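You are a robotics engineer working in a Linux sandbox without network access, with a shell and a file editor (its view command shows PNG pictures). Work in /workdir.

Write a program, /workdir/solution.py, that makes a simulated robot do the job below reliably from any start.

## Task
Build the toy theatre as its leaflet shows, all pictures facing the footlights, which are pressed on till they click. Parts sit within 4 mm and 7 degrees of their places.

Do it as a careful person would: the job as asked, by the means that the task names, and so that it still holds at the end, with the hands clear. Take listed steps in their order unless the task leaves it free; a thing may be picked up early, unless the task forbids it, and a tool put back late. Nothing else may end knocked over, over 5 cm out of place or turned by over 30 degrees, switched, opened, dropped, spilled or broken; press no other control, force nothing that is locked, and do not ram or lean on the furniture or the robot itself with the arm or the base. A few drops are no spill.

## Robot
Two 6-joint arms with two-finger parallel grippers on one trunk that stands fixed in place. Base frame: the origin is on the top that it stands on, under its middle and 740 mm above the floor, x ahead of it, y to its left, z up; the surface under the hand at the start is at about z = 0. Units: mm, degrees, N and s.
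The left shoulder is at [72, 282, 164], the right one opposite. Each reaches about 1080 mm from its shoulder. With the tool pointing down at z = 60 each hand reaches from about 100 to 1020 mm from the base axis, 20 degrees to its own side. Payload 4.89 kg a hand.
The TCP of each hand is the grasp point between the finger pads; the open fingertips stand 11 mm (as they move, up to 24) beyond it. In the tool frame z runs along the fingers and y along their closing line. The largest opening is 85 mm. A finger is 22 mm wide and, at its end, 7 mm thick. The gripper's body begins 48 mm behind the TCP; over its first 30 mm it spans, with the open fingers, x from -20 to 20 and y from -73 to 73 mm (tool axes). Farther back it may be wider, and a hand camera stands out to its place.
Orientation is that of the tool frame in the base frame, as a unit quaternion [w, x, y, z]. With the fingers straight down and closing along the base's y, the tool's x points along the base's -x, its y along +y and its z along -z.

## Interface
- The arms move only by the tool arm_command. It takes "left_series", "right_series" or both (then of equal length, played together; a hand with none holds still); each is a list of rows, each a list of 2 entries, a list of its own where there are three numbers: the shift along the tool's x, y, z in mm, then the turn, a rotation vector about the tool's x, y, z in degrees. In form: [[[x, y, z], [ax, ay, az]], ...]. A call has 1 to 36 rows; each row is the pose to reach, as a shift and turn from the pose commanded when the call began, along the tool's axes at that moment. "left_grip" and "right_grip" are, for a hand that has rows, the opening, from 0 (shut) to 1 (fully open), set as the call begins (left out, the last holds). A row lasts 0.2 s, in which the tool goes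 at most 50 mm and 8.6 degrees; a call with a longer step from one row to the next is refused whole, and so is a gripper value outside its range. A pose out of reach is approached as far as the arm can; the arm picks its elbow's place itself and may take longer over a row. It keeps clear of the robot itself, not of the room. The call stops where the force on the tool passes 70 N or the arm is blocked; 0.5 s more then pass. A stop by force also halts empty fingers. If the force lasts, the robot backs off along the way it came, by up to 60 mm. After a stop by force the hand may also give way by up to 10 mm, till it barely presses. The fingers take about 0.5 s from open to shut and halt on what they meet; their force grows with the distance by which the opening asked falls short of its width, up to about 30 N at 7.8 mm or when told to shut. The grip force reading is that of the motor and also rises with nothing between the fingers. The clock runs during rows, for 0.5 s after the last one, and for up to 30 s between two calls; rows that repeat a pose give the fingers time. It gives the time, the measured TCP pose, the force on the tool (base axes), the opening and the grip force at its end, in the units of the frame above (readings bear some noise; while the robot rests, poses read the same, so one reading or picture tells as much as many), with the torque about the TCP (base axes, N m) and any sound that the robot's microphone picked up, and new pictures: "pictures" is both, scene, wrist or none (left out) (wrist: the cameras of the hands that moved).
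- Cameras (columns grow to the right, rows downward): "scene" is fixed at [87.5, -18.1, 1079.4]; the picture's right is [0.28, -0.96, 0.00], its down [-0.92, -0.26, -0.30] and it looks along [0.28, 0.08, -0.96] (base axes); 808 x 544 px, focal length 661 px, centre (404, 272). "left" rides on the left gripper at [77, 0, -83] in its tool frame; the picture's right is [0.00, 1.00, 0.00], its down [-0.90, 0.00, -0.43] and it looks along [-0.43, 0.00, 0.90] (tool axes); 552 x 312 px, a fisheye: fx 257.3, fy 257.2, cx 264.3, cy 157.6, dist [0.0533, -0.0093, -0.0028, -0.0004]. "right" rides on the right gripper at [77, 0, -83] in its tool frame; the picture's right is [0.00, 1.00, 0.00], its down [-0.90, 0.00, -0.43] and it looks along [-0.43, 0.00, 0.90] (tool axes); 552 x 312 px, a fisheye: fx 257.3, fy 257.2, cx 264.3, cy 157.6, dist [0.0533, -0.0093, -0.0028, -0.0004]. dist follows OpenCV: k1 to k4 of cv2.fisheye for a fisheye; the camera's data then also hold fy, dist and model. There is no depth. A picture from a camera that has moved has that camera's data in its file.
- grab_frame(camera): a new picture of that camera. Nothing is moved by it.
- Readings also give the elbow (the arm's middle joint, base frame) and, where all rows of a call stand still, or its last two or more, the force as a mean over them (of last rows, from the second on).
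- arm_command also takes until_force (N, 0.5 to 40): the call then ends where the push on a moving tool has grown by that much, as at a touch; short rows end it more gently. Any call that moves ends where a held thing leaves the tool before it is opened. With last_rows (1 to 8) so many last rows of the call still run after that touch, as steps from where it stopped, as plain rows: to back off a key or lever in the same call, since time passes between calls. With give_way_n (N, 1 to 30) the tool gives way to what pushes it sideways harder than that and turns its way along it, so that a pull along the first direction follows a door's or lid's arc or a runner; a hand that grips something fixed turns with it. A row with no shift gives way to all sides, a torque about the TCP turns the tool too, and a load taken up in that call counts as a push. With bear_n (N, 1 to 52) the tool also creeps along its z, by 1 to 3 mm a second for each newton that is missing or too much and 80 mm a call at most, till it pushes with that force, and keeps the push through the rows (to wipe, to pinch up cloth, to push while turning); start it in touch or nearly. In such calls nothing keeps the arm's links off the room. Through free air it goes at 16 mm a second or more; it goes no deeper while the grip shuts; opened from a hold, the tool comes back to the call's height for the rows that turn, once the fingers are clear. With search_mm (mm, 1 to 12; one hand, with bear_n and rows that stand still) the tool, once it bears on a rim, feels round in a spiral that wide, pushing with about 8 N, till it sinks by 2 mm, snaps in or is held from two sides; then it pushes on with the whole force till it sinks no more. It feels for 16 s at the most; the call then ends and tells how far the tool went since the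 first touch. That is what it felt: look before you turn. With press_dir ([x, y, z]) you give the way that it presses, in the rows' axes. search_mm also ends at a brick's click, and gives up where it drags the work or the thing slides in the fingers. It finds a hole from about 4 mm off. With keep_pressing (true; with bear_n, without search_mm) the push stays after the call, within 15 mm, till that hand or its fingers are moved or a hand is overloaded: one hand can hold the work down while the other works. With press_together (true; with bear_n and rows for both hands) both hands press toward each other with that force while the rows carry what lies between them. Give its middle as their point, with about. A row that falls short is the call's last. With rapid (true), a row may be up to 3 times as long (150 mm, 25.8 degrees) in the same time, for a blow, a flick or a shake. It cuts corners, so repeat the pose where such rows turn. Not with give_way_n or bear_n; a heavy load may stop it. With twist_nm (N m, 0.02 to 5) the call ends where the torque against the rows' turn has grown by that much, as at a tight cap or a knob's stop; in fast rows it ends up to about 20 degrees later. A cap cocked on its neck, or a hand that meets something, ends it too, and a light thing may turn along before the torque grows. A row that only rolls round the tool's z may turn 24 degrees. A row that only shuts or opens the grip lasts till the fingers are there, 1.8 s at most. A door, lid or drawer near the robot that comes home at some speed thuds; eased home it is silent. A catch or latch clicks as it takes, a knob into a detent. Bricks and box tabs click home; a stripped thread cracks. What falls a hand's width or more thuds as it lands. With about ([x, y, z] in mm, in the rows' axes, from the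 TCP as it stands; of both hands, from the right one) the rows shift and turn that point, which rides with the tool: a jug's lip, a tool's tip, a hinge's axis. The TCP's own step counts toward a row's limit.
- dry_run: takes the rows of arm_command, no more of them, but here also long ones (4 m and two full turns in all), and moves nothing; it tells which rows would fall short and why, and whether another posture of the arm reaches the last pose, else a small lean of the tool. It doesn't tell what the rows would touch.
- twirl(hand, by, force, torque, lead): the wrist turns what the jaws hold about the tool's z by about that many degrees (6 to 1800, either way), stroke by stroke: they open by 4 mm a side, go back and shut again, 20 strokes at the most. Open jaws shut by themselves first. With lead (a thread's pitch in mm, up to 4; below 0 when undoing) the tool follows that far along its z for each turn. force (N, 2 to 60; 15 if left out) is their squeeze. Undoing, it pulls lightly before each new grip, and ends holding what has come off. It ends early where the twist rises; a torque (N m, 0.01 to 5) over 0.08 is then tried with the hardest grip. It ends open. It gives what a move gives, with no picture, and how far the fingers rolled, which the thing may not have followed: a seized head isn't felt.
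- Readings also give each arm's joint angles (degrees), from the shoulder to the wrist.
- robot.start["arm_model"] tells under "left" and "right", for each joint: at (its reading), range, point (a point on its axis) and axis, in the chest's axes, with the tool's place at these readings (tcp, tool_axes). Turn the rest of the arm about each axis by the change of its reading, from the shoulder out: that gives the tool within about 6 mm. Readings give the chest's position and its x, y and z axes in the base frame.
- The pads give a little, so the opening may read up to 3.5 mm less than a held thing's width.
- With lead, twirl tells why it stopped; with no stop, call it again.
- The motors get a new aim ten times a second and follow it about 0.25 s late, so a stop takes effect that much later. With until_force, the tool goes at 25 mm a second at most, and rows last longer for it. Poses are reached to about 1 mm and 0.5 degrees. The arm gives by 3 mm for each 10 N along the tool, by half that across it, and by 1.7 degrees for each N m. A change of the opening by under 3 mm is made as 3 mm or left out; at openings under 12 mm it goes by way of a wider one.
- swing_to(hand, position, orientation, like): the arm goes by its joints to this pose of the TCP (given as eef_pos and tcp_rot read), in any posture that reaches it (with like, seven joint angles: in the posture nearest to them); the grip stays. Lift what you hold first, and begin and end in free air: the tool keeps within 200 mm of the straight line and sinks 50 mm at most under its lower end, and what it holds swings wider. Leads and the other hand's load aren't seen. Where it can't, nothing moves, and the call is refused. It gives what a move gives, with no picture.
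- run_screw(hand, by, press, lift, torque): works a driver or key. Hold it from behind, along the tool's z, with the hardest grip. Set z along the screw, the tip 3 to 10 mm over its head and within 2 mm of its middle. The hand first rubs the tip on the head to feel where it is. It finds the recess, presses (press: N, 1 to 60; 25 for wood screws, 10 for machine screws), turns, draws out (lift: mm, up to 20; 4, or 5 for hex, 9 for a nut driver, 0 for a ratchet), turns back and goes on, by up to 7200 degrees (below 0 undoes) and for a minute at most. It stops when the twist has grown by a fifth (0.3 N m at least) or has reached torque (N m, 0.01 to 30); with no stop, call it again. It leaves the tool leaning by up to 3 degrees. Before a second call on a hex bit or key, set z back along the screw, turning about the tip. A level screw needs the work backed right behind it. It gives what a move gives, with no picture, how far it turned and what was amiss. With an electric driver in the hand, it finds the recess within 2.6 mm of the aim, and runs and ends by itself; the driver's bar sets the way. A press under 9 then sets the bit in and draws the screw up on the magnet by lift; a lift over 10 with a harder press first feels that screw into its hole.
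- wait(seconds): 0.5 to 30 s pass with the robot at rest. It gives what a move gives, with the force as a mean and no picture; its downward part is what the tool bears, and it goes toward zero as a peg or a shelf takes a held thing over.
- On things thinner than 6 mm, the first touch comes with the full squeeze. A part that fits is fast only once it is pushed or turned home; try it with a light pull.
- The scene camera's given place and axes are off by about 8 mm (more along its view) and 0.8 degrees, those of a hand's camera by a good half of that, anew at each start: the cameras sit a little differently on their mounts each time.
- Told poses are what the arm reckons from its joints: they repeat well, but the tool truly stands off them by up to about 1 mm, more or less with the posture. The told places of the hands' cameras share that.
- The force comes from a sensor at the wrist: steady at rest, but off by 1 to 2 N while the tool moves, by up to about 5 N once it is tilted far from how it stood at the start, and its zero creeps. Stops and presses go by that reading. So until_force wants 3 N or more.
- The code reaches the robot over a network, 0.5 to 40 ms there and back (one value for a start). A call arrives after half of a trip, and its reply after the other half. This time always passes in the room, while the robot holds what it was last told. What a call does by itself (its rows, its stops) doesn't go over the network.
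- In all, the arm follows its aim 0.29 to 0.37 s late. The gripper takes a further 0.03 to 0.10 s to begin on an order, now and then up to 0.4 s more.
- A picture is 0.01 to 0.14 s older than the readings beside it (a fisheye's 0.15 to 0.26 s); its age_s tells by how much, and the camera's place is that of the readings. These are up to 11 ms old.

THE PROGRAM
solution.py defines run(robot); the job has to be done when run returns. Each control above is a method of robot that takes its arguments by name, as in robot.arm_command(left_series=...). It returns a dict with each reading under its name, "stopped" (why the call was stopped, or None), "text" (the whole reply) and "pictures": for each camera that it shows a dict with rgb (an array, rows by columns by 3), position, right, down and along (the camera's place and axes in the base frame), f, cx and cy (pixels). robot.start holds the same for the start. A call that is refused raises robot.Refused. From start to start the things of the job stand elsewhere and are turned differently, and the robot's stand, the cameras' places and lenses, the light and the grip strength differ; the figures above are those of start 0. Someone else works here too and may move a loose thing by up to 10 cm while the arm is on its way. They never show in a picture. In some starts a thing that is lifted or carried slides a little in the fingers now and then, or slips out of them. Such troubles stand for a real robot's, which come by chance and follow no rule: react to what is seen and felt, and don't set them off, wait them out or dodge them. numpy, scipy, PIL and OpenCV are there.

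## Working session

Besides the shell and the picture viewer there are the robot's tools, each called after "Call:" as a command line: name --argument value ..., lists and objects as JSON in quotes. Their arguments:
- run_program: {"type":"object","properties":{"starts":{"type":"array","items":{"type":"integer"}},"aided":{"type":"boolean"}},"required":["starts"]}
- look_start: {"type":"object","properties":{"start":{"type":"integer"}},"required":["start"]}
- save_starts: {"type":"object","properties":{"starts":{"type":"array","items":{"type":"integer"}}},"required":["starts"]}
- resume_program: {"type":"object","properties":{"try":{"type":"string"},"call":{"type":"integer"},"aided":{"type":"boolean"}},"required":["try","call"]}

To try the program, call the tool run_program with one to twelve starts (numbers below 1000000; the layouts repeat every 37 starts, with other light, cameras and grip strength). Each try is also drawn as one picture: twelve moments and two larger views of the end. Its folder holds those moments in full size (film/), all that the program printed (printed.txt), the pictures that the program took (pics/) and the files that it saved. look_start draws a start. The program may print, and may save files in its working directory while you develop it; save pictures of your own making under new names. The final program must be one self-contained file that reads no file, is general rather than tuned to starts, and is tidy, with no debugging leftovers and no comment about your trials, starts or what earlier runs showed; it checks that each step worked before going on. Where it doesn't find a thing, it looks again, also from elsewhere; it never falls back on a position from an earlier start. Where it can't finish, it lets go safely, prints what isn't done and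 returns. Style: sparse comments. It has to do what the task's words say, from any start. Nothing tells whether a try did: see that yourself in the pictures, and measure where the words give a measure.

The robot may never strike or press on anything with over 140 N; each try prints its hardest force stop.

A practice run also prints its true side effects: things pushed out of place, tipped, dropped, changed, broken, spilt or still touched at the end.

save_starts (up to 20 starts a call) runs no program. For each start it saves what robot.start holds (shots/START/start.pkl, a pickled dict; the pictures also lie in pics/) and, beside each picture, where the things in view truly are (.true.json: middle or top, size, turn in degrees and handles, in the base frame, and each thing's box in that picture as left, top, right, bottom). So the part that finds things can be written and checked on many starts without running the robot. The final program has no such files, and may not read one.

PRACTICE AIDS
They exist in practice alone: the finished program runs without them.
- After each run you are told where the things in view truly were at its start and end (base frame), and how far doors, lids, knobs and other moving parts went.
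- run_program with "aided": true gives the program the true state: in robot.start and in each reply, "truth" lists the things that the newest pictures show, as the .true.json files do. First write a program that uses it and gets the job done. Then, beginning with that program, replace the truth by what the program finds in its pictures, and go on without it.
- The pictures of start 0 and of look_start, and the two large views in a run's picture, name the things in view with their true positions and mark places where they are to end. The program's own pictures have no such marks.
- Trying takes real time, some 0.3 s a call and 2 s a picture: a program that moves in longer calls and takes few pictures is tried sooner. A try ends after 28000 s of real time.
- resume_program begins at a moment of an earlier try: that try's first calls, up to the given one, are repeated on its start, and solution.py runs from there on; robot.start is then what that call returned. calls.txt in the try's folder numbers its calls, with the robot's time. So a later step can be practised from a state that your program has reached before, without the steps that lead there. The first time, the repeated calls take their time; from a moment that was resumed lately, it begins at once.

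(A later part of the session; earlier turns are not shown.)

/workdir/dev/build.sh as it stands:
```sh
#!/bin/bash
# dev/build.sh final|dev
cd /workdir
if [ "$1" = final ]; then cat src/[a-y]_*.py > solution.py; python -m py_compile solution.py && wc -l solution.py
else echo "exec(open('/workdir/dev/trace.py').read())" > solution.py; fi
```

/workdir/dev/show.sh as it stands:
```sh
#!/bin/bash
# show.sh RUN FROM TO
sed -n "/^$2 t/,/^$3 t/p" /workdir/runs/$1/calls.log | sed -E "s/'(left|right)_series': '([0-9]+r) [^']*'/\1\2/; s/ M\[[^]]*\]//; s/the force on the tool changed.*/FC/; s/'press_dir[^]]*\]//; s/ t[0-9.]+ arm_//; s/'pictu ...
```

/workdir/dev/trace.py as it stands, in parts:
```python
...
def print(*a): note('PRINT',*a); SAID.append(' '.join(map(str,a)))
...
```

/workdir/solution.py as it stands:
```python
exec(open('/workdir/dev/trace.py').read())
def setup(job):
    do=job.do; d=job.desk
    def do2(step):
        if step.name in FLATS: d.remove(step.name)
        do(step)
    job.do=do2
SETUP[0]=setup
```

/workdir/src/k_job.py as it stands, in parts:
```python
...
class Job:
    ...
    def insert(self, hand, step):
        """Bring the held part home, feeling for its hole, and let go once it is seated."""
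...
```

```bash
cd /workdir; python dev/sum.py 035; cat > dev/conf.py <<'E'
import sys,glob
for d in sorted(glob.glob(f'/workdir/runs/{sys.argv[1]}_start*')):
    L=open(d+'/calls.log').read().split('\n'); out=[]
    for i,l in enumerate(L):
        if l.startswith('# confirm'):
            k=i-1; s=[]
            while not L[k].startswith('# refit'):
                if L[k].startswith('# refine'): s.insert(0,L[k].split()[-1][1:-1] if L[k].split()[-1][0]=='0' else '1.0')
                k-=1
            out.append(l.split()[3][:3]+'/'.join(s)+'!'*l.endswith('False'))
    print(d.split('start')[-1],*out)
E
python dev/conf.py 035
```

```text
3 958s/407: fo1@23: D*2 R 22 5 2 0 0 | fo2@53: x 22 6 2 2 1 1 | waves@76: 48 13 11 2 0 | boat@122: 48 13 11 0 0 | hills@191: 48 13 11 2 0 | fir t@237: 48 15 13 0 0 | sky@262: RELOC-panels 48 13 12 2 0 | p1@290: 48 13 10 0 0 | fi1@349: R 25 -1 | fi2@377: R 25 -1 [The theatre is built.]
37 1062s/453: fo1@23: R R 22 2 1 0 | whale@106: 48 13 11 0 0 | p1@283: 47 13 11 0 0 | fi1@343: [it is not where it was] x R LOST@361 [it has slipped out of the left hand] 25 16 16 16 S 16 25 16 10 10 10 S 9 25 10 11 10 10 S 10 [it does not go home] 70 R 25 -1 | fi2@422: D*3 R 25 -1 [The theatre is built.]
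45 865s/376: fo1@23: R 22 2 0 0 | waves@71: 48 13 11 4 0 | house@137: 48 13 11 0 0 | fi1@329: R 25 0 | fi2@359: 26 -1 [The theatre is built.]
3 foo1.0 foo1.0 wav.99 wha.97 boa.92 hou.84 lig.98 hil.93 clo.96 fir.93 sky.97 pil.98 pil.91 hea1.0 fin1.0 fin1.0
37 foo1.0 foo1.0 wav1.0 wha.96 boa.87 hou.84 lig.87 hil.94 clo.97 fir.82 sky.98 pil.96 pil.94 hea1.0 fin1.0 fin.96
45 foo1.0 foo1.0 wav.98 wha.85 boa.88 hou.90 lig.94 hil.96 clo1.0 fir.96 sky.97 pil.95 pil.96 hea1.0 fin1.0 fin.98
```

```bash
cd /workdir && dev/show.sh 035_start37 343 416 140 | grep -v "^# leads\|^# refit\|^# agree" | grep -v "^[0-9]* {[a-z]*1r}" | head -100
```

```text
343 {right6r, P} -> [258.2, 134.6, 211.8] w16.0 F-1.2 
# refine 1v T(258.8,134.4,125.0|y-0.1 t0) => [T(258.9,134.1,124.8|y-0.1 t0) 1.00]
# confirm right header => True
# PRINT header: in place
# SNAP finial 1 at call 343
344 {right15r} -> [400.3, -280.1, 300.4] w16.0 F-0.7 
345 {left21r} -> [226.0, 480.7, 168.0] w14.1 F0.8 
346 {left7r, P} -> [198.7, 480.2, 95.1] w14.1 F1.0 
347 {left8r, P} -> [187.8, 508.1, 95.2] w14.1 F0.4 
# fit_knob 2v finial [160.  480.   15.5] => [T(159.4,479.6,0.1|y-0.0 t1) 0.95 0.53]
# coverage 2v finial => [[0.84 0.83]
 [0.   0.  ]]
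# find finial => [T(159.5,479.8,0.1|y74.3 t0) loose finial 19]
348 {left8r, g0.32, P} -> [163.4, 483.9, 58.2] w28.0 F0.7 
# refine 1v T(159.5,479.8,0.1|y74.3 t0) => [T(159.9,480.3,0.1|y74.3 t0) 0.19]
# PRINT finial 1: it is not where it was
# > back_off
349 {left3r, uf12} -> [163.5, 484.0, 68.4] w28.0 F0.9 left hand out of reach, approached as far as the arm can: row 1 (row 1: the arm would 
350 {left13r, P} -> [197.3, 479.7, 95.2] w28.0 F1.4 
351 {left8r, P} -> [187.2, 506.5, 95.8] w28.0 F0.8 
# fit_knob 2v finial [159.49 479.78  15.5 ] => [T(114.6,456.7,7.8|y22.5 t88) 0.29 0.07]
# coverage 2v finial => [[0. 0.]
 [0. 0.]]
352 {left24r, P} -> [264.2, 427.7, 86.4] w28.0 F1.0 
353 {left14r, P} -> [266.8, 430.4, 86.0] w28.0 F1.2 
# fit_knob 2v finial [264.  430.   24.5] => [T(262.9,430.4,8.8|y0.0 t0) 0.90 0.72]
# coverage 2v finial => [[0.92 0.86]
 [0.   0.  ]]
# find finial => [T(263.0,430.3,8.8|y-61.9 t0) loose finial 22]
354 {left4r, g0.32, P} -> [261.5, 430.4, 66.1] w28.0 F0.7 
# refine 1v T(263.0,430.3,8.8|y-61.9 t0) => [T(262.9,429.9,8.8|y-61.9 t0) 0.98]
# > take left finial 1 loose finial 22 T(261.7,429.6,36.1|y15.0 t170)
357 {left7r, uf8} -> [262.1, 429.5, 36.6] w28.0 F0.8 
359 {left4r, g0.0} -> [261.9, 429.2, 35.5] w16.3 F1.4 
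360 {left4r} -> [261.6, 429.0, 68.8] w16.3 F0.2 
# > set_aside left finial -10
361 {left22r} -> [390.3, 386.1, 82.7] w0.0 F0.8  the held thing left the tool; the commanded pose is now the measured one
# PRINT finial 1: it has slipped out of the left hand
# > back_off
362 {left3r, uf12} -> [390.0, 385.8, 127.9] w0.0 F-0.3 
363 {left8r, P} -> [388.3, 386.4, 100.3] w0.0 F0.2 
364 {left14r, P} -> [390.4, 388.3, 101.0] w0.0 F0.7 
# fit_knob 2v finial [390.3 386.1  38.5] => [T(372.1,384.3,22.3|y-0.0 t1) 0.85 0.62]
# coverage 2v finial => [[0.94 0.93]
 [0.08 0.03]]
# find finial => [T(371.8,384.2,22.3|y-163.5 t0) loose finial 24]
365 {left14r, g0.32, P} -> [371.7, 384.4, 78.0] w28.0 F1.1 
# refine 1v T(371.8,384.2,22.3|y-163.5 t0) => [T(371.2,384.1,22.3|y-163.5 t0) 0.85]
# > take left finial 1 loose finial 24 T(371.2,384.1,48.1|y180.0 t180)
367 {left6r, uf8} -> [370.9, 384.0, 48.0] w28.0 F0.9 
369 {left4r, g0.0} -> [370.9, 384.0, 48.1] w16.3 F0.7 
370 {left4r} -> [370.6, 384.0, 81.5] w16.3 F0.2 
# > insert left finial 1
371 {left17r, P} -> [299.6, 232.3, 211.2] w15.2 F0.6 
372 {left2r} -> [259.6, 233.2, 210.7] w15.2 F0.2 
373 {left8r, uf10, P} -> [259.8, 233.2, 184.2] w15.2 F0.6 
#    err [0.6, -0.1, 25.4, 0.1, -0.1, 0.0]
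375 {left14r, uf4} -> [260.4, 233.5, 174.9] w15.2 F1.8  FC
#    err [1.6, -0.2, 16.1, 0.1, -0.2, 0.4]
376 {left18r, , 'bear_n': 4} -> [259.6, 234.0, 174.9] w15.2 F4.5 
#    err [0.8, 0.2, 16.1, 0.1, -0.2, 0.4]
377 {left11r, uf5} -> [260.1, 233.6, 174.8] w15.2 F2.2  FC
#    err [1.3, -0.1, 16.0, 0.1, -0.2, 0.4]
378 {left2r, , 'bear_n': 8, 'search_mm': 3} -> [259.5, 230.9, 174.5] w15.2 F9.2 the left tool went since the first touch: [-0.3, -2.4, -0.1]
#    err [0.7, -3.0, 15.7, -0.2, -0.3, -0.6]
379 {left4r} -> [258.3, 230.5, 183.5] w15.2 F0.9 
381 {left3r, uf10, P} -> [259.0, 233.7, 183.7] w15.2 F0.0 
#    err [-0.1, 0.0, 24.9, 0.2, 0.4, 0.4]
383 {left9r, uf3} -> [258.9, 227.7, 174.9] w15.2 F1.9  FC
#    err [0.1, -5.8, 16.1, 0.2, 0.4, 0.3]
386 {left10r, uf4} -> [259.2, 233.6, 174.8] w15.2 F2.2  FC
#    err [0.7, -0.1, 9.9, -0.1, -0.2, 0.3]
387 {left18r, , 'bear_n': 4} -> [258.5, 233.8, 174.8] w15.2 F4.0 
#    err [-0.0, 0.1, 9.9, -0.1, -0.2, 0.3]
388 {left8r, uf5} -> [259.1, 233.7, 174.7] w15.2 F2.2  FC
#    err [0.6, 0.0, 9.8, -0.1, -0.2, 0.3]
389 {left2r, , 'bear_n': 8, 'search_mm': 4} -> [259.3, 232.8, 174.3] w15.2 F8.5 the left tool went since the first touch: [0.4, -0.4, -0.2]
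#    err [0.9, -0.8, 9.4, 0.1, -0.4, 0.1]
390 {left4r} -> [259.0, 233.1, 183.5] w15.2 F0.3 
391 {left2r} -> [259.3, 232.9, 190.1] w15.2 F0.8 
392 {left3r, uf10, P} -> [258.6, 233.8, 190.0] w15.2 F0.5 
#    err [-0.2, 0.1, 25.1, -0.2, 0.3, -0.0]
394 {left9r, uf3} -> [259.3, 239.3, 174.6] w15.2 F1.7  FC
#    err [0.4, 5.9, 9.7, -0.1, 0.2, 0.4]
397 {left10r, uf4} -> [258.9, 232.9, 175.2] w15.2 F1.6  FC
#    err [-0.1, -0.5, 10.6, -0.2, 0.3, -0.1]
398 {left18r, , 'bear_n': 4} -> [258.9, 233.9, 174.9] w15.2 F3.6 
#    err [-0.0, 0.5, 10.3, -0.1, 0.2, -0.1]
399 {left8r, uf5} -> [258.7, 233.7, 175.0] w15.2 F2.6  FC
#    err [-0.2, 0.3, 10.4, -0.1, 0.2, -0.1]
400 {left2r, , 'bear_n': 8, 'search_mm': 5} -> [258.1, 238.5, 174.3] w15.2 F9.6 the left tool went since the first touch: [-1.2, 4.9, -0.4]
#    err [-0.8, 5.1, 9.7, 0.0, 0.2, -0.1]
401 {left4r} -> [257.7, 238.7, 182.6] w15.2 F0.3 
402 {left2r} -> [257.7, 238.7, 190.0] w15.2 F0.5 
# PRINT finial 1: it does not go home
# > back_off
403 {left3r, uf12} -> [257.2, 238.7, 234.8] w15.2 F0.2 
#    err [-1.8, 5.3, 70.2, -0.2, 0.3, -0.1]
# > set_aside left finial 0
404 {left17r} -> [396.1, 380.5, 71.2] w15.2 F1.2 
```

```bash
cd /workdir && dev/build.sh final && python - <<'E'
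import ast,re,collections
s=open('solution.py').read(); t=ast.parse(s)
names=collections.Counter(re.findall(r'[A-Za-z_]\w*',s))
for n in ast.walk(t):
    if isinstance(n,(ast.FunctionDef,ast.ClassDef)) and names[n.name]<2: print('unused',n.name)
    if isinstance(n,ast.FunctionDef):
        body=collections.Counter(x.id for x in ast.walk(n) if isinstance(x,ast.Name))
        for a in n.args.args:
            if a.arg!='self' and not body[a.arg]: print('arg',n.name,a.arg)
        for x in ast.walk(n):
            if isinstance(x,ast.Name) and isinstance(x.ctx,ast.Store) and body[x.id]<2 and x.id!='_': print('var',n.name,x.id)
for n in t.body:
    if isinstance(n,ast.Assign):
        for x in ast.walk(n.targets[0]):
            if isinstance(x,ast.Name) and names[x.id]<2: print('const',x.id)
for n in ast.walk(t):
    if isinstance(n,ast.Attribute) and isinstance(n.ctx,ast.Store) and names[n.attr]<2: print('attr',n.attr)
print(max(map(len,s.split('\n'))),[i+1 for i,l in enumerate(s.split('\n')) if len(l)>140])
E
grep -n "^ *#" solution.py | grep -v "\-\-\-\-"
```

```text
1960 solution.py
unused run
unused on_level
148 [684, 715, 1074, 1760]
13:# Poses are 4x4 matrices, lengths mm, angles degrees.
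486:# Each thing's own axes: x to the back, y to the left, z up; pictures face -x. A part's origin is under its foot.
1894:                # A touch on the rim tells how far the part has slid; a firm one also sets it straight in the fingers.
grep: warning: stray \ before -
grep: warning: stray \ before -
grep: warning: stray \ before -
```

Call:
run_program --starts '[111,112,113,114,115,116,117,118,119,120,121,122]'

```text
start 111: the program ran to its end; ended at 867 s after 485 calls; force stops 0; side effects: none; picture: runs/036_start111/film.png
truly, at the start (base frame, mm): theatre stage middle [336.0, 134.0, 14.0], turned -90.0 degrees; waves panel middle [291.0, 379.0, 27.0], turned -90.0 degrees; sailing boat figure middle [417.0, -190.0, 44.0], turned -89.0 degrees; whale figure middle [415.0, -90.0, 37.0], turned -89.0 degrees; lighthouse figure middle [486.0, -128.0, 58.0], turned -89.0 degrees; houses panel middle [361.0, 379.0, 41.0], turned -90.0 degrees; fir tree figure middle [487.0, -198.0, 59.0], turned -89.0 degrees; clock tower figure middle [484.0, -58.0, 60.0], turned -89.0 degrees; hills panel middle [431.0, 379.0, 54.0], turned -90.0 degrees; sky panel middle [503.0, 379.0, 68.0], turned -90.0 degrees; pillar middle [419.0, -285.0, 77.0], turned -89.0 degrees; finial middle [263.0, 430.0, 25.0], turned -16.0 degrees; pillar middle [489.0, -283.0, 77.0], turned -89.0 degrees; finial middle [159.0, 480.0, 16.0], turned -86.0 degrees; theatre header middle [224.0, -16.0, 28.0], turned -3.0 degrees; footlight middle [314.0, 254.0, 9.0], turned 158.0 degrees
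truly, at the end (base frame, mm): theatre stage middle [335.0, 137.0, 14.0], turned -90.0 degrees; waves panel middle [283.0, 137.0, 25.0], turned -90.0 degrees; sailing boat figure middle [305.0, 177.0, 42.0], turned -90.0 degrees; whale figure middle [304.0, 111.0, 35.0], turned -90.0 degrees; lighthouse figure middle [328.0, 73.0, 56.0], turned -90.0 degrees; houses panel middle [348.0, 137.0, 39.0], turned -90.0 degrees; fir tree figure middle [371.0, 196.0, 57.0], turned -90.0 degrees; clock tower figure middle [370.0, 142.0, 58.0], turned -90.0 degrees; hills panel middle [395.0, 137.0, 52.0], turned -90.0 degrees; sky panel middle [414.0, 136.0, 66.0], turned -90.0 degrees; pillar middle [257.0, 235.0, 75.0], turned -90.0 degrees; finial middle [256.0, 39.0, 148.0], turned -76.0 degrees; pillar middle [256.0, 39.0, 75.0], turned -90.0 degrees; finial middle [257.0, 235.0, 148.0], turned -162.0 degrees; theatre header middle [256.0, 138.0, 146.0], turned -90.0 degrees; footlight middle [255.0, 177.0, 29.0], turned 171.0 degrees
footlight 1: in place
footlight 2: in place
waves: in place
whale: in place
boat: in place
houses: in place
lighthouse: in place
hills: in place
clock tower: in place
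fir tree: in place
sky: in place
pillar 1: in place
pillar 2: in place
header: in place
finial 1: in place
finial 2: in place
The theatre is built.

start 112: the program ran to its end; ended at 1183 s after 633 calls; force stops 0; side effects: none; picture: runs/036_start112/film.png
truly, at the start (base frame, mm): theatre stage middle [314.0, 40.0, 14.0], turned -87.0 degrees; waves panel middle [291.0, 279.0, 27.0], turned -90.0 degrees; sailing boat figure middle [390.0, -295.0, 44.0], turned -87.0 degrees; whale figure middle [385.0, -195.0, 37.0], turned -87.0 degrees; lighthouse figure middle [457.0, -231.0, 58.0], turned -87.0 degrees; houses panel middle [361.0, 279.0, 41.0], turned -90.0 degrees; fir tree figure middle [460.0, -301.0, 59.0], turned -87.0 degrees; clock tower figure middle [453.0, -161.0, 60.0], turned -87.0 degrees; hills panel middle [431.0, 279.0, 54.0], turned -90.0 degrees; sky panel middle [503.0, 279.0, 68.0], turned -90.0 degrees; pillar middle [395.0, -389.0, 77.0], turned -87.0 degrees; finial middle [196.0, 348.0, 16.0], turned -18.0 degrees; pillar middle [465.0, -386.0, 77.0], turned -87.0 degrees; finial middle [262.0, 462.0, 25.0], turned -48.0 degrees; theatre header middle [252.0, -135.0, 30.0], turned 13.0 degrees; footlight middle [441.0, 510.0, 8.0], turned 154.0 degrees
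truly, at the end (base frame, mm): theatre stage middle [318.0, 42.0, 14.0], turned -88.0 degrees; waves panel middle [266.0, 39.0, 25.0], turned -88.0 degrees; sailing boat figure middle [286.0, 81.0, 42.0], turned -88.0 degrees; whale figure middle [288.0, 14.0, 35.0], turned -88.0 degrees; lighthouse figure middle [310.0, -22.0, 56.0], turned -88.0 degrees; houses panel middle [332.0, 43.0, 39.0], turned -88.0 degrees; fir tree figure middle [351.0, 103.0, 57.0], turned -88.0 degrees; clock tower figure middle [353.0, 48.0, 58.0], turned -88.0 degrees; hills panel middle [377.0, 44.0, 52.0], turned -88.0 degrees; sky panel middle [398.0, 44.0, 66.0], turned -88.0 degrees; pillar middle [236.0, 136.0, 75.0], turned -88.0 degrees; finial middle [236.0, 137.0, 148.0], turned 104.0 degrees; pillar middle [243.0, -59.0, 75.0], turned -88.0 degrees; finial middle [243.0, -59.0, 148.0], turned -30.0 degrees; theatre header middle [240.0, 38.0, 146.0], turned -88.0 degrees; footlight middle [236.0, 79.0, 29.0], turned 82.0 degrees
footlight 1: in place
footlight 2: in place
waves: in place
whale: in place
boat: in place
houses: in place
lighthouse: in place
hills: in place
clock tower: in place
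fir tree: it does not go home
fir tree: in place
sky: in place
pillar 1: in place
pillar 2: in place
header: in place
finial 1: in place
finial 2: in place
The theatre is built.

start 113: the program ran to its end; ended at 565 s after 325 calls; force stops 0; side effects: none; picture: runs/036_start113/film.png
truly, at the start (base frame, mm): theatre stage middle [355.0, -6.0, 14.0], turned -92.0 degrees; waves panel middle [291.0, 229.0, 27.0], turned -90.0 degrees; sailing boat figure middle [394.0, -341.0, 44.0], turned -86.0 degrees; whale figure middle [387.0, -242.0, 37.0], turned -86.0 degrees; lighthouse figure middle [460.0, -276.0, 58.0], turned -86.0 degrees; houses panel middle [361.0, 229.0, 41.0], turned -90.0 degrees; fir tree figure middle [465.0, -346.0, 59.0], turned -86.0 degrees; clock tower figure middle [455.0, -207.0, 60.0], turned -86.0 degrees; hills panel middle [431.0, 229.0, 54.0], turned -90.0 degrees; sky panel middle [503.0, 229.0, 68.0], turned -90.0 degrees; pillar middle [401.0, -436.0, 77.0], turned -86.0 degrees; finial middle [508.0, 62.0, 16.0], turned 34.0 degrees; pillar middle [470.0, -431.0, 77.0], turned -86.0 degrees; finial middle [240.0, 244.0, 8.0], turned -89.0 degrees; theatre header middle [194.0, -229.0, 28.0], turned -156.0 degrees; footlight middle [577.0, 376.0, 9.0], turned 121.0 degrees
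truly, at the end (base frame, mm): theatre stage middle [356.0, -7.0, 14.0], turned -92.0 degrees; waves panel middle [304.0, -5.0, 25.0], turned -92.0 degrees; sailing boat figure middle [327.0, 34.0, 42.0], turned -92.0 degrees; whale figure middle [324.0, -32.0, 35.0], turned -92.0 degrees; lighthouse figure middle [348.0, -70.0, 56.0], turned -92.0 degrees; houses panel middle [370.0, -7.0, 39.0], turned -92.0 degrees; fir tree figure middle [465.0, -352.0, 61.0], turned -86.0 degrees; clock tower figure middle [392.0, -2.0, 58.0], turned -92.0 degrees; hills panel middle [414.0, -8.0, 52.0], turned -92.0 degrees; sky panel middle [503.0, 229.0, 68.0], turned -90.0 degrees; pillar middle [400.0, -436.0, 77.0], turned -86.0 degrees; finial middle [508.0, 62.0, 16.0], turned 34.0 degrees; pillar middle [470.0, -431.0, 77.0], turned -86.0 degrees; finial middle [240.0, 244.0, 8.0], turned -89.0 degrees; theatre header middle [194.0, -229.0, 28.0], turned -156.0 degrees; footlight middle [277.0, 36.0, 29.0], turned 29.0 degrees
footlight 1: in place
footlight 2: in place
waves: in place
whale: in place
boat: in place
houses: in place
lighthouse: in place
hills: in place
clock tower: in place
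fir tree: it has slipped out of the right hand
fir tree: it stands neither in its rack nor on the stage
fir tree: it stands neither in its rack nor on the stage
fir tree: it stands neither in its rack nor on the stage
fir tree: it stands neither in its rack nor on the stage
fir tree: it stands neither in its rack nor on the stage
Stopped: it stands neither in its rack nor on the stage. Not done: fir tree, sky, pillar 1, pillar 2, header, finial 1, finial 2.

start 114: the program ran to its end; ended at 871 s after 467 calls; force stops 0; side effects: none; picture: runs/036_start114/film.png
truly, at the start (base frame, mm): theatre stage middle [358.0, 44.0, 14.0], turned -94.0 degrees; waves panel middle [291.0, 279.0, 27.0], turned -90.0 degrees; sailing boat figure middle [403.0, -293.0, 44.0], turned -88.0 degrees; whale figure middle [400.0, -194.0, 37.0], turned -88.0 degrees; lighthouse figure middle [472.0, -231.0, 58.0], turned -88.0 degrees; houses panel middle [361.0, 279.0, 41.0], turned -90.0 degrees; fir tree figure middle [474.0, -301.0, 59.0], turned -88.0 degrees; clock tower figure middle [469.0, -161.0, 60.0], turned -88.0 degrees; hills panel middle [431.0, 279.0, 54.0], turned -90.0 degrees; sky panel middle [503.0, 279.0, 68.0], turned -90.0 degrees; pillar middle [406.0, -388.0, 77.0], turned -88.0 degrees; finial middle [203.0, 356.0, 16.0], turned -9.0 degrees; pillar middle [476.0, -386.0, 77.0], turned -88.0 degrees; finial middle [222.0, 475.0, 16.0], turned 34.0 degrees; theatre header middle [277.0, -220.0, 30.0], turned -33.0 degrees; footlight middle [154.0, 324.0, 9.0], turned 163.0 degrees
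truly, at the end (base frame, mm): theatre stage middle [358.0, 45.0, 14.0], turned -94.0 degrees; waves panel middle [307.0, 48.0, 25.0], turned -94.0 degrees; sailing boat figure middle [332.0, 86.0, 42.0], turned -94.0 degrees; whale figure middle [328.0, 21.0, 35.0], turned -94.0 degrees; lighthouse figure middle [346.0, -18.0, 56.0], turned -94.0 degrees; houses panel middle [372.0, 44.0, 39.0], turned -94.0 degrees; fir tree figure middle [396.0, 102.0, 57.0], turned -94.0 degrees; clock tower figure middle [392.0, 48.0, 58.0], turned -94.0 degrees; hills panel middle [418.0, 40.0, 52.0], turned -94.0 degrees; sky panel middle [437.0, 39.0, 66.0], turned -94.0 degrees; pillar middle [287.0, 148.0, 75.0], turned -94.0 degrees; finial middle [287.0, 147.0, 148.0], turned 77.0 degrees; pillar middle [274.0, -48.0, 75.0], turned -94.0 degrees; finial middle [274.0, -47.0, 148.0], turned 135.0 degrees; theatre header middle [281.0, 50.0, 146.0], turned -94.0 degrees; footlight middle [281.0, 90.0, 29.0], turned -69.0 degrees
footlight 1: in place
footlight 2: in place
waves: in place
whale: in place
boat: in place
houses: in place
lighthouse: in place
hills: in place
clock tower: in place
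fir tree: in place
sky: in place
pillar 1: in place
pillar 2: in place
header: in place
finial 1: in place
finial 2: in place
The theatre is built.

start 115: the program ran to its end; ended at 898 s after 493 calls; force stops 0; side effects: none; picture: runs/036_start115/film.png
truly, at the start (base frame, mm): theatre stage middle [349.0, 118.0, 14.0], turned -89.0 degrees; waves panel middle [291.0, 379.0, 27.0], turned -90.0 degrees; sailing boat figure middle [421.0, -191.0, 44.0], turned -90.0 degrees; whale figure middle [421.0, -91.0, 37.0], turned -90.0 degrees; lighthouse figure middle [491.0, -131.0, 58.0], turned -90.0 degrees; houses panel middle [361.0, 379.0, 41.0], turned -90.0 degrees; fir tree figure middle [491.0, -201.0, 59.0], turned -90.0 degrees; clock tower figure middle [491.0, -61.0, 60.0], turned -90.0 degrees; hills panel middle [432.0, 379.0, 54.0], turned -90.0 degrees; sky panel middle [503.0, 379.0, 68.0], turned -90.0 degrees; pillar middle [421.0, -286.0, 77.0], turned -90.0 degrees; finial middle [466.0, 211.0, 8.0], turned 7.0 degrees; pillar middle [491.0, -286.0, 77.0], turned -90.0 degrees; finial middle [185.0, 473.0, 16.0], turned -166.0 degrees; theatre header middle [679.0, -203.0, 21.0], turned -98.0 degrees; footlight middle [180.0, 183.0, 9.0], turned -4.0 degrees
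truly, at the end (base frame, mm): theatre stage middle [349.0, 118.0, 14.0], turned -89.0 degrees; waves panel middle [297.0, 117.0, 25.0], turned -89.0 degrees; sailing boat figure middle [318.0, 157.0, 42.0], turned -89.0 degrees; whale figure middle [319.0, 91.0, 35.0], turned -89.0 degrees; lighthouse figure middle [342.0, 54.0, 56.0], turned -89.0 degrees; houses panel middle [363.0, 118.0, 39.0], turned -89.0 degrees; fir tree figure middle [384.0, 178.0, 57.0], turned -89.0 degrees; clock tower figure middle [385.0, 124.0, 58.0], turned -89.0 degrees; hills panel middle [409.0, 119.0, 52.0], turned -89.0 degrees; sky panel middle [426.0, 119.0, 66.0], turned -89.0 degrees; pillar middle [269.0, 214.0, 75.0], turned -89.0 degrees; finial middle [272.0, 18.0, 148.0], turned 68.0 degrees; pillar middle [273.0, 18.0, 75.0], turned -89.0 degrees; finial middle [269.0, 214.0, 148.0], turned -60.0 degrees; theatre header middle [270.0, 117.0, 146.0], turned -89.0 degrees; footlight middle [270.0, 76.0, 29.0], turned -93.0 degrees
footlight 1: in place
footlight 2: in place
waves: in place
whale: in place
boat: in place
houses: in place
lighthouse: in place
hills: in place
clock tower: in place
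fir tree: in place
sky: in place
pillar 1: in place
pillar 2: in place
header: in place
finial 1: in place
finial 2: the fingers meet something on the way down
finial 2: in place
The theatre is built.

start 116: the program ran to its end; ended at 788 s after 487 calls; force stops 0; side effects: none; picture: runs/036_start116/film.png
truly, at the start (base frame, mm): theatre stage middle [286.0, -16.0, 14.0], turned -90.0 degrees; waves panel middle [241.0, 229.0, 27.0], turned -90.0 degrees; sailing boat figure middle [345.0, -342.0, 44.0], turned -95.0 degrees; whale figure middle [354.0, -243.0, 37.0], turned -95.0 degrees; lighthouse figure middle [420.0, -288.0, 58.0], turned -95.0 degrees; houses panel middle [311.0, 229.0, 41.0], turned -90.0 degrees; fir tree figure middle [414.0, -358.0, 59.0], turned -95.0 degrees; clock tower figure middle [426.0, -218.0, 60.0], turned -95.0 degrees; hills panel middle [381.0, 229.0, 54.0], turned -90.0 degrees; sky panel middle [453.0, 229.0, 68.0], turned -90.0 degrees; pillar middle [337.0, -436.0, 77.0], turned -95.0 degrees; finial middle [449.0, 474.0, 16.0], turned 145.0 degrees; pillar middle [407.0, -442.0, 77.0], turned -95.0 degrees; finial middle [298.0, 415.0, 25.0], turned -48.0 degrees; theatre header middle [224.0, -290.0, 30.0], turned -108.0 degrees; footlight middle [346.0, 468.0, 9.0], turned -130.0 degrees
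truly, at the end (base frame, mm): theatre stage middle [288.0, -16.0, 14.0], turned -90.0 degrees; waves panel middle [236.0, -16.0, 25.0], turned -90.0 degrees; sailing boat figure middle [257.0, 23.0, 42.0], turned -90.0 degrees; whale figure middle [258.0, -43.0, 35.0], turned -90.0 degrees; lighthouse figure middle [282.0, -80.0, 56.0], turned -90.0 degrees; houses panel middle [302.0, -17.0, 39.0], turned -90.0 degrees; fir tree figure middle [324.0, 44.0, 57.0], turned -90.0 degrees; clock tower figure middle [321.0, -11.0, 58.0], turned -90.0 degrees; hills panel middle [348.0, -16.0, 52.0], turned -90.0 degrees; sky panel middle [368.0, -17.0, 66.0], turned -90.0 degrees; pillar middle [209.0, 81.0, 75.0], turned -90.0 degrees; finial middle [209.0, -115.0, 148.0], turned 58.0 degrees; pillar middle [210.0, -115.0, 75.0], turned -90.0 degrees; finial middle [209.0, 82.0, 148.0], turned -137.0 degrees; theatre header middle [209.0, -17.0, 146.0], turned -90.0 degrees; footlight middle [208.0, 23.0, 29.0], turned 66.0 degrees
footlight 1: in place
footlight 2: in place
waves: in place
whale: in place
boat: in place
houses: in place
lighthouse: in place
hills: in place
clock tower: in place
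fir tree: in place
sky: in place
pillar 1: in place
pillar 2: in place
header: in place
finial 1: in place
finial 2: in place
The theatre is built.

start 117: the program ran to its end; ended at 827 s after 459 calls; force stops 0; side effects: none; picture: runs/036_start117/film.png
truly, at the start (base frame, mm): theatre stage middle [314.0, 41.0, 14.0], turned -96.0 degrees; waves panel middle [291.0, 279.0, 27.0], turned -90.0 degrees; sailing boat figure middle [407.0, -294.0, 44.0], turned -93.0 degrees; whale figure middle [412.0, -195.0, 37.0], turned -93.0 degrees; lighthouse figure middle [480.0, -238.0, 58.0], turned -93.0 degrees; houses panel middle [361.0, 279.0, 41.0], turned -90.0 degrees; fir tree figure middle [476.0, -308.0, 59.0], turned -93.0 degrees; clock tower figure middle [483.0, -168.0, 60.0], turned -93.0 degrees; hills panel middle [431.0, 279.0, 54.0], turned -90.0 degrees; sky panel middle [503.0, 279.0, 68.0], turned -90.0 degrees; pillar middle [402.0, -389.0, 77.0], turned -93.0 degrees; finial middle [482.0, 518.0, 16.0], turned 92.0 degrees; pillar middle [472.0, -393.0, 77.0], turned -93.0 degrees; finial middle [194.0, 386.0, 16.0], turned -122.0 degrees; theatre header middle [206.0, -192.0, 28.0], turned 18.0 degrees; footlight middle [397.0, 508.0, 9.0], turned 128.0 degrees
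truly, at the end (base frame, mm): theatre stage middle [313.0, 44.0, 14.0], turned -97.0 degrees; waves panel middle [262.0, 50.0, 25.0], turned -97.0 degrees; sailing boat figure middle [288.0, 87.0, 42.0], turned -97.0 degrees; whale figure middle [281.0, 21.0, 35.0], turned -97.0 degrees; lighthouse figure middle [300.0, -20.0, 56.0], turned -97.0 degrees; houses panel middle [327.0, 42.0, 39.0], turned -97.0 degrees; fir tree figure middle [356.0, 99.0, 57.0], turned -97.0 degrees; clock tower figure middle [350.0, 44.0, 58.0], turned -97.0 degrees; hills panel middle [373.0, 37.0, 52.0], turned -97.0 degrees; sky panel middle [396.0, 34.0, 66.0], turned -97.0 degrees; pillar middle [248.0, 149.0, 75.0], turned -97.0 degrees; finial middle [225.0, -44.0, 148.0], turned -79.0 degrees; pillar middle [225.0, -44.0, 75.0], turned -97.0 degrees; finial middle [247.0, 149.0, 148.0], turned -158.0 degrees; theatre header middle [236.0, 53.0, 146.0], turned -97.0 degrees; footlight middle [229.0, 13.0, 29.0], turned 84.0 degrees
footlight 1: in place
footlight 2: in place
waves: in place
whale: in place
boat: in place
houses: in place
lighthouse: in place
hills: in place
clock tower: in place
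fir tree: in place
sky: in place
pillar 1: in place
pillar 2: in place
header: in place
finial 1: in place
finial 2: in place
The theatre is built.

start 118: the program ran to its end; ended at 846 s after 471 calls; force stops 0; side effects: none; picture: runs/036_start118/film.png
truly, at the start (base frame, mm): theatre stage middle [326.0, 35.0, 14.0], turned -89.0 degrees; waves panel middle [291.0, 279.0, 27.0], turned -90.0 degrees; sailing boat figure middle [400.0, -279.0, 44.0], turned -90.0 degrees; whale figure middle [400.0, -179.0, 37.0], turned -90.0 degrees; lighthouse figure middle [470.0, -219.0, 58.0], turned -90.0 degrees; houses panel middle [361.0, 279.0, 41.0], turned -90.0 degrees; fir tree figure middle [470.0, -289.0, 59.0], turned -90.0 degrees; clock tower figure middle [470.0, -149.0, 60.0], turned -90.0 degrees; hills panel middle [431.0, 279.0, 54.0], turned -90.0 degrees; sky panel middle [503.0, 279.0, 68.0], turned -90.0 degrees; pillar middle [399.0, -374.0, 77.0], turned -90.0 degrees; finial middle [183.0, 334.0, 16.0], turned 161.0 degrees; pillar middle [469.0, -374.0, 77.0], turned -90.0 degrees; finial middle [224.0, 480.0, 16.0], turned -121.0 degrees; theatre header middle [269.0, -366.0, 30.0], turned -109.0 degrees; footlight middle [384.0, 167.0, 8.0], turned 4.0 degrees
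truly, at the end (base frame, mm): theatre stage middle [326.0, 37.0, 14.0], turned -89.0 degrees; waves panel middle [274.0, 36.0, 25.0], turned -89.0 degrees; sailing boat figure middle [295.0, 76.0, 42.0], turned -89.0 degrees; whale figure middle [296.0, 10.0, 35.0], turned -89.0 degrees; lighthouse figure middle [318.0, -28.0, 56.0], turned -89.0 degrees; houses panel middle [340.0, 36.0, 39.0], turned -89.0 degrees; fir tree figure middle [361.0, 97.0, 57.0], turned -89.0 degrees; clock tower figure middle [362.0, 42.0, 58.0], turned -89.0 degrees; hills panel middle [386.0, 38.0, 52.0], turned -89.0 degrees; sky panel middle [406.0, 37.0, 66.0], turned -90.0 degrees; pillar middle [247.0, 134.0, 75.0], turned -89.0 degrees; finial middle [248.0, -62.0, 148.0], turned -79.0 degrees; pillar middle [248.0, -62.0, 75.0], turned -89.0 degrees; finial middle [247.0, 134.0, 148.0], turned -60.0 degrees; theatre header middle [247.0, 36.0, 146.0], turned -90.0 degrees; footlight middle [245.0, 76.0, 29.0], turned 84.0 degrees
footlight 1: in place
footlight 2: in place
waves: in place
whale: in place
boat: in place
houses: in place
lighthouse: in place
hills: in place
clock tower: in place
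fir tree: in place
sky: in place
pillar 1: in place
pillar 2: in place
header: in place
finial 1: in place
finial 2: in place
The theatre is built.

start 119: the program ran to its end; ended at 970 s after 507 calls; force stops 0; side effects: none; picture: runs/036_start119/film.png
truly, at the start (base frame, mm): theatre stage middle [349.0, 39.0, 14.0], turned -89.0 degrees; waves panel middle [291.0, 279.0, 27.0], turned -90.0 degrees; sailing boat figure middle [412.0, -285.0, 44.0], turned -93.0 degrees; whale figure middle [417.0, -186.0, 37.0], turned -93.0 degrees; lighthouse figure middle [485.0, -229.0, 58.0], turned -93.0 degrees; houses panel middle [361.0, 279.0, 41.0], turned -90.0 degrees; fir tree figure middle [481.0, -299.0, 59.0], turned -93.0 degrees; clock tower figure middle [488.0, -159.0, 60.0], turned -93.0 degrees; hills panel middle [431.0, 279.0, 54.0], turned -90.0 degrees; sky panel middle [503.0, 279.0, 68.0], turned -90.0 degrees; pillar middle [407.0, -380.0, 77.0], turned -93.0 degrees; finial middle [212.0, 255.0, 16.0], turned -42.0 degrees; pillar middle [477.0, -384.0, 77.0], turned -93.0 degrees; finial middle [521.0, 110.0, 16.0], turned -132.0 degrees; theatre header middle [300.0, -240.0, 30.0], turned 136.0 degrees; footlight middle [319.0, 524.0, 8.0], turned 97.0 degrees
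truly, at the end (base frame, mm): theatre stage middle [351.0, 42.0, 14.0], turned -90.0 degrees; waves panel middle [299.0, 42.0, 25.0], turned -90.0 degrees; sailing boat figure middle [323.0, 81.0, 42.0], turned -90.0 degrees; whale figure middle [320.0, 15.0, 35.0], turned -90.0 degrees; lighthouse figure middle [344.0, -22.0, 56.0], turned -90.0 degrees; houses panel middle [365.0, 42.0, 39.0], turned -90.0 degrees; fir tree figure middle [387.0, 102.0, 57.0], turned -90.0 degrees; clock tower figure middle [385.0, 47.0, 58.0], turned -90.0 degrees; hills panel middle [412.0, 42.0, 52.0], turned -90.0 degrees; sky panel middle [430.0, 42.0, 66.0], turned -90.0 degrees; pillar middle [273.0, 139.0, 75.0], turned -90.0 degrees; finial middle [273.0, 140.0, 148.0], turned 27.0 degrees; pillar middle [274.0, -57.0, 75.0], turned -90.0 degrees; finial middle [274.0, -56.0, 148.0], turned 138.0 degrees; theatre header middle [274.0, 41.0, 146.0], turned -90.0 degrees; footlight middle [271.0, 81.0, 29.0], turned 129.0 degrees
footlight 1: in place
footlight 2: in place
waves: in place
whale: in place
boat: in place
houses: in place
lighthouse: in place
hills: in place
clock tower: in place
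fir tree: in place
sky: in place
pillar 1: in place
pillar 2: in place
header: in place
finial 1: it does not go home
finial 1: in place
finial 2: in place
The theatre is built.

start 120: the program ran to its end; ended at 811 s after 468 calls; force stops 0; side effects: none; picture: runs/036_start120/film.png
truly, at the start (base frame, mm): theatre stage middle [316.0, -4.0, 14.0], turned -93.0 degrees; waves panel middle [291.0, 229.0, 27.0], turned -90.0 degrees; sailing boat figure middle [389.0, -346.0, 44.0], turned -94.0 degrees; whale figure middle [396.0, -247.0, 37.0], turned -94.0 degrees; lighthouse figure middle [463.0, -292.0, 58.0], turned -94.0 degrees; houses panel middle [361.0, 229.0, 41.0], turned -90.0 degrees; fir tree figure middle [458.0, -362.0, 59.0], turned -94.0 degrees; clock tower figure middle [468.0, -222.0, 60.0], turned -94.0 degrees; hills panel middle [431.0, 229.0, 54.0], turned -90.0 degrees; sky panel middle [503.0, 229.0, 68.0], turned -90.0 degrees; pillar middle [381.0, -441.0, 77.0], turned -94.0 degrees; finial middle [258.0, 274.0, 25.0], turned 29.0 degrees; pillar middle [451.0, -446.0, 77.0], turned -94.0 degrees; finial middle [480.0, 465.0, 8.0], turned -7.0 degrees; theatre header middle [532.0, -365.0, 27.0], turned 66.0 degrees; footlight middle [168.0, 313.0, 9.0], turned -97.0 degrees
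truly, at the end (base frame, mm): theatre stage middle [316.0, -3.0, 14.0], turned -93.0 degrees; waves panel middle [264.0, -1.0, 25.0], turned -93.0 degrees; sailing boat figure middle [288.0, 38.0, 42.0], turned -93.0 degrees; whale figure middle [284.0, -29.0, 35.0], turned -93.0 degrees; lighthouse figure middle [307.0, -67.0, 56.0], turned -93.0 degrees; houses panel middle [331.0, -4.0, 39.0], turned -93.0 degrees; fir tree figure middle [355.0, 55.0, 57.0], turned -93.0 degrees; clock tower figure middle [352.0, 0.0, 58.0], turned -93.0 degrees; hills panel middle [376.0, -6.0, 52.0], turned -93.0 degrees; sky panel middle [395.0, -7.0, 66.0], turned -93.0 degrees; pillar middle [243.0, 99.0, 75.0], turned -93.0 degrees; finial middle [243.0, 99.0, 148.0], turned -64.0 degrees; pillar middle [232.0, -97.0, 75.0], turned -93.0 degrees; finial middle [233.0, -97.0, 148.0], turned -37.0 degrees; theatre header middle [238.0, 2.0, 146.0], turned -93.0 degrees; footlight middle [238.0, 41.0, 29.0], turned 34.0 degrees
footlight 1: in place
footlight 2: in place
waves: in place
whale: in place
boat: in place
houses: in place
lighthouse: in place
hills: in place
clock tower: in place
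fir tree: in place
sky: in place
pillar 1: in place
pillar 2: in place
header: in place
finial 1: in place
finial 2: in place
The theatre is built.

start 121: the program ran to its end; ended at 869 s after 474 calls; force stops 0; side effects: none; picture: runs/036_start121/film.png
truly, at the start (base frame, mm): theatre stage middle [358.0, 34.0, 14.0], turned -91.0 degrees; waves panel middle [291.0, 279.0, 27.0], turned -90.0 degrees; sailing boat figure middle [394.0, -291.0, 44.0], turned -85.0 degrees; whale figure middle [386.0, -192.0, 37.0], turned -85.0 degrees; lighthouse figure middle [459.0, -225.0, 58.0], turned -85.0 degrees; houses panel middle [361.0, 279.0, 41.0], turned -90.0 degrees; fir tree figure middle [465.0, -295.0, 59.0], turned -85.0 degrees; clock tower figure middle [453.0, -155.0, 60.0], turned -85.0 degrees; hills panel middle [431.0, 279.0, 54.0], turned -90.0 degrees; sky panel middle [503.0, 279.0, 68.0], turned -90.0 degrees; pillar middle [402.0, -386.0, 77.0], turned -85.0 degrees; finial middle [217.0, 362.0, 16.0], turned -65.0 degrees; pillar middle [472.0, -380.0, 77.0], turned -85.0 degrees; finial middle [485.0, 128.0, 16.0], turned 71.0 degrees; theatre header middle [275.0, -386.0, 30.0], turned -135.0 degrees; footlight middle [414.0, 494.0, 18.0], turned -110.0 degrees
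truly, at the end (base frame, mm): theatre stage middle [358.0, 34.0, 14.0], turned -92.0 degrees; waves panel middle [306.0, 35.0, 25.0], turned -92.0 degrees; sailing boat figure middle [328.0, 74.0, 42.0], turned -92.0 degrees; whale figure middle [327.0, 8.0, 35.0], turned -91.0 degrees; lighthouse figure middle [346.0, -30.0, 56.0], turned -92.0 degrees; houses panel middle [373.0, 33.0, 39.0], turned -92.0 degrees; fir tree figure middle [397.0, 92.0, 57.0], turned -92.0 degrees; clock tower figure middle [391.0, 37.0, 58.0], turned -92.0 degrees; hills panel middle [418.0, 32.0, 52.0], turned -92.0 degrees; sky panel middle [437.0, 31.0, 66.0], turned -91.0 degrees; pillar middle [282.0, 134.0, 75.0], turned -91.0 degrees; finial middle [282.0, 133.0, 148.0], turned -113.0 degrees; pillar middle [277.0, -62.0, 75.0], turned -92.0 degrees; finial middle [277.0, -63.0, 148.0], turned -21.0 degrees; theatre header middle [279.0, 35.0, 146.0], turned -91.0 degrees; footlight middle [279.0, 76.0, 29.0], turned 157.0 degrees
footlight 1: in place
footlight 2: in place
waves: it has slipped out of the left hand
waves: in place
whale: in place
boat: in place
houses: in place
lighthouse: in place
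hills: in place
clock tower: in place
fir tree: in place
sky: in place
pillar 1: in place
pillar 2: in place
header: in place
finial 1: in place
finial 2: in place
The theatre is built.

start 122: the program ran to its end; ended at 582 s after 346 calls; force stops 0; side effects: none; picture: runs/036_start122/film.png
truly, at the start (base frame, mm): theatre stage middle [330.0, 35.0, 14.0], turned -89.0 degrees; waves panel middle [291.0, 279.0, 27.0], turned -90.0 degrees; sailing boat figure middle [393.0, -299.0, 44.0], turned -98.0 degrees; whale figure middle [408.0, -201.0, 37.0], turned -98.0 degrees; lighthouse figure middle [471.0, -250.0, 58.0], turned -98.0 degrees; houses panel middle [361.0, 279.0, 41.0], turned -90.0 degrees; fir tree figure middle [461.0, -320.0, 59.0], turned -98.0 degrees; clock tower figure middle [481.0, -181.0, 60.0], turned -98.0 degrees; hills panel middle [431.0, 279.0, 54.0], turned -90.0 degrees; sky panel middle [503.0, 279.0, 68.0], turned -90.0 degrees; pillar middle [379.0, -393.0, 77.0], turned -98.0 degrees; pillar middle [449.0, -404.0, 77.0], turned -98.0 degrees; finial middle [421.0, 485.0, 25.0], turned 55.0 degrees; theatre header middle [249.0, -247.0, 30.0], turned -42.0 degrees; footlight middle [180.0, 406.0, 9.0], turned -106.0 degrees; toy theatre leaflet middle [649.0, 37.0, 133.0], turned -90.0 degrees
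truly, at the end (base frame, mm): theatre stage middle [332.0, 35.0, 14.0], turned -89.0 degrees; waves panel middle [280.0, 34.0, 25.0], turned -89.0 degrees; sailing boat figure middle [301.0, 75.0, 42.0], turned -89.0 degrees; whale figure middle [301.0, 8.0, 35.0], turned -89.0 degrees; lighthouse figure middle [323.0, -29.0, 56.0], turned -89.0 degrees; houses panel middle [347.0, 35.0, 39.0], turned -89.0 degrees; fir tree figure middle [462.0, -320.0, 59.0], turned -99.0 degrees; clock tower figure middle [470.0, -44.0, 2.0], turned 161.0 degrees; hills panel middle [388.0, 36.0, 52.0], turned -89.0 degrees; sky panel middle [503.0, 279.0, 68.0], turned -90.0 degrees; pillar middle [380.0, -393.0, 77.0], turned -99.0 degrees; finial middle [123.0, 176.0, 16.0], turned -89.0 degrees; pillar middle [449.0, -404.0, 77.0], turned -99.0 degrees; finial middle [422.0, 485.0, 25.0], turned 55.0 degrees; theatre header middle [250.0, -247.0, 30.0], turned -42.0 degrees; footlight middle [251.0, 73.0, 29.0], turned -46.0 degrees
footlight 1: in place
footlight 2: in place
waves: in place
whale: in place
boat: in place
houses: in place
lighthouse: in place
hills: in place
clock tower: it has slipped out of the right hand
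clock tower: it stands neither in its rack nor on the stage
clock tower: it stands neither in its rack nor on the stage
clock tower: it stands neither in its rack nor on the stage
clock tower: it stands neither in its rack nor on the stage
clock tower: it stands neither in its rack nor on the stage
Stopped: it stands neither in its rack nor on the stage. Not done: clock tower, fir tree, sky, pillar 1, pillar 2, header, finial 1, finial 2.
```

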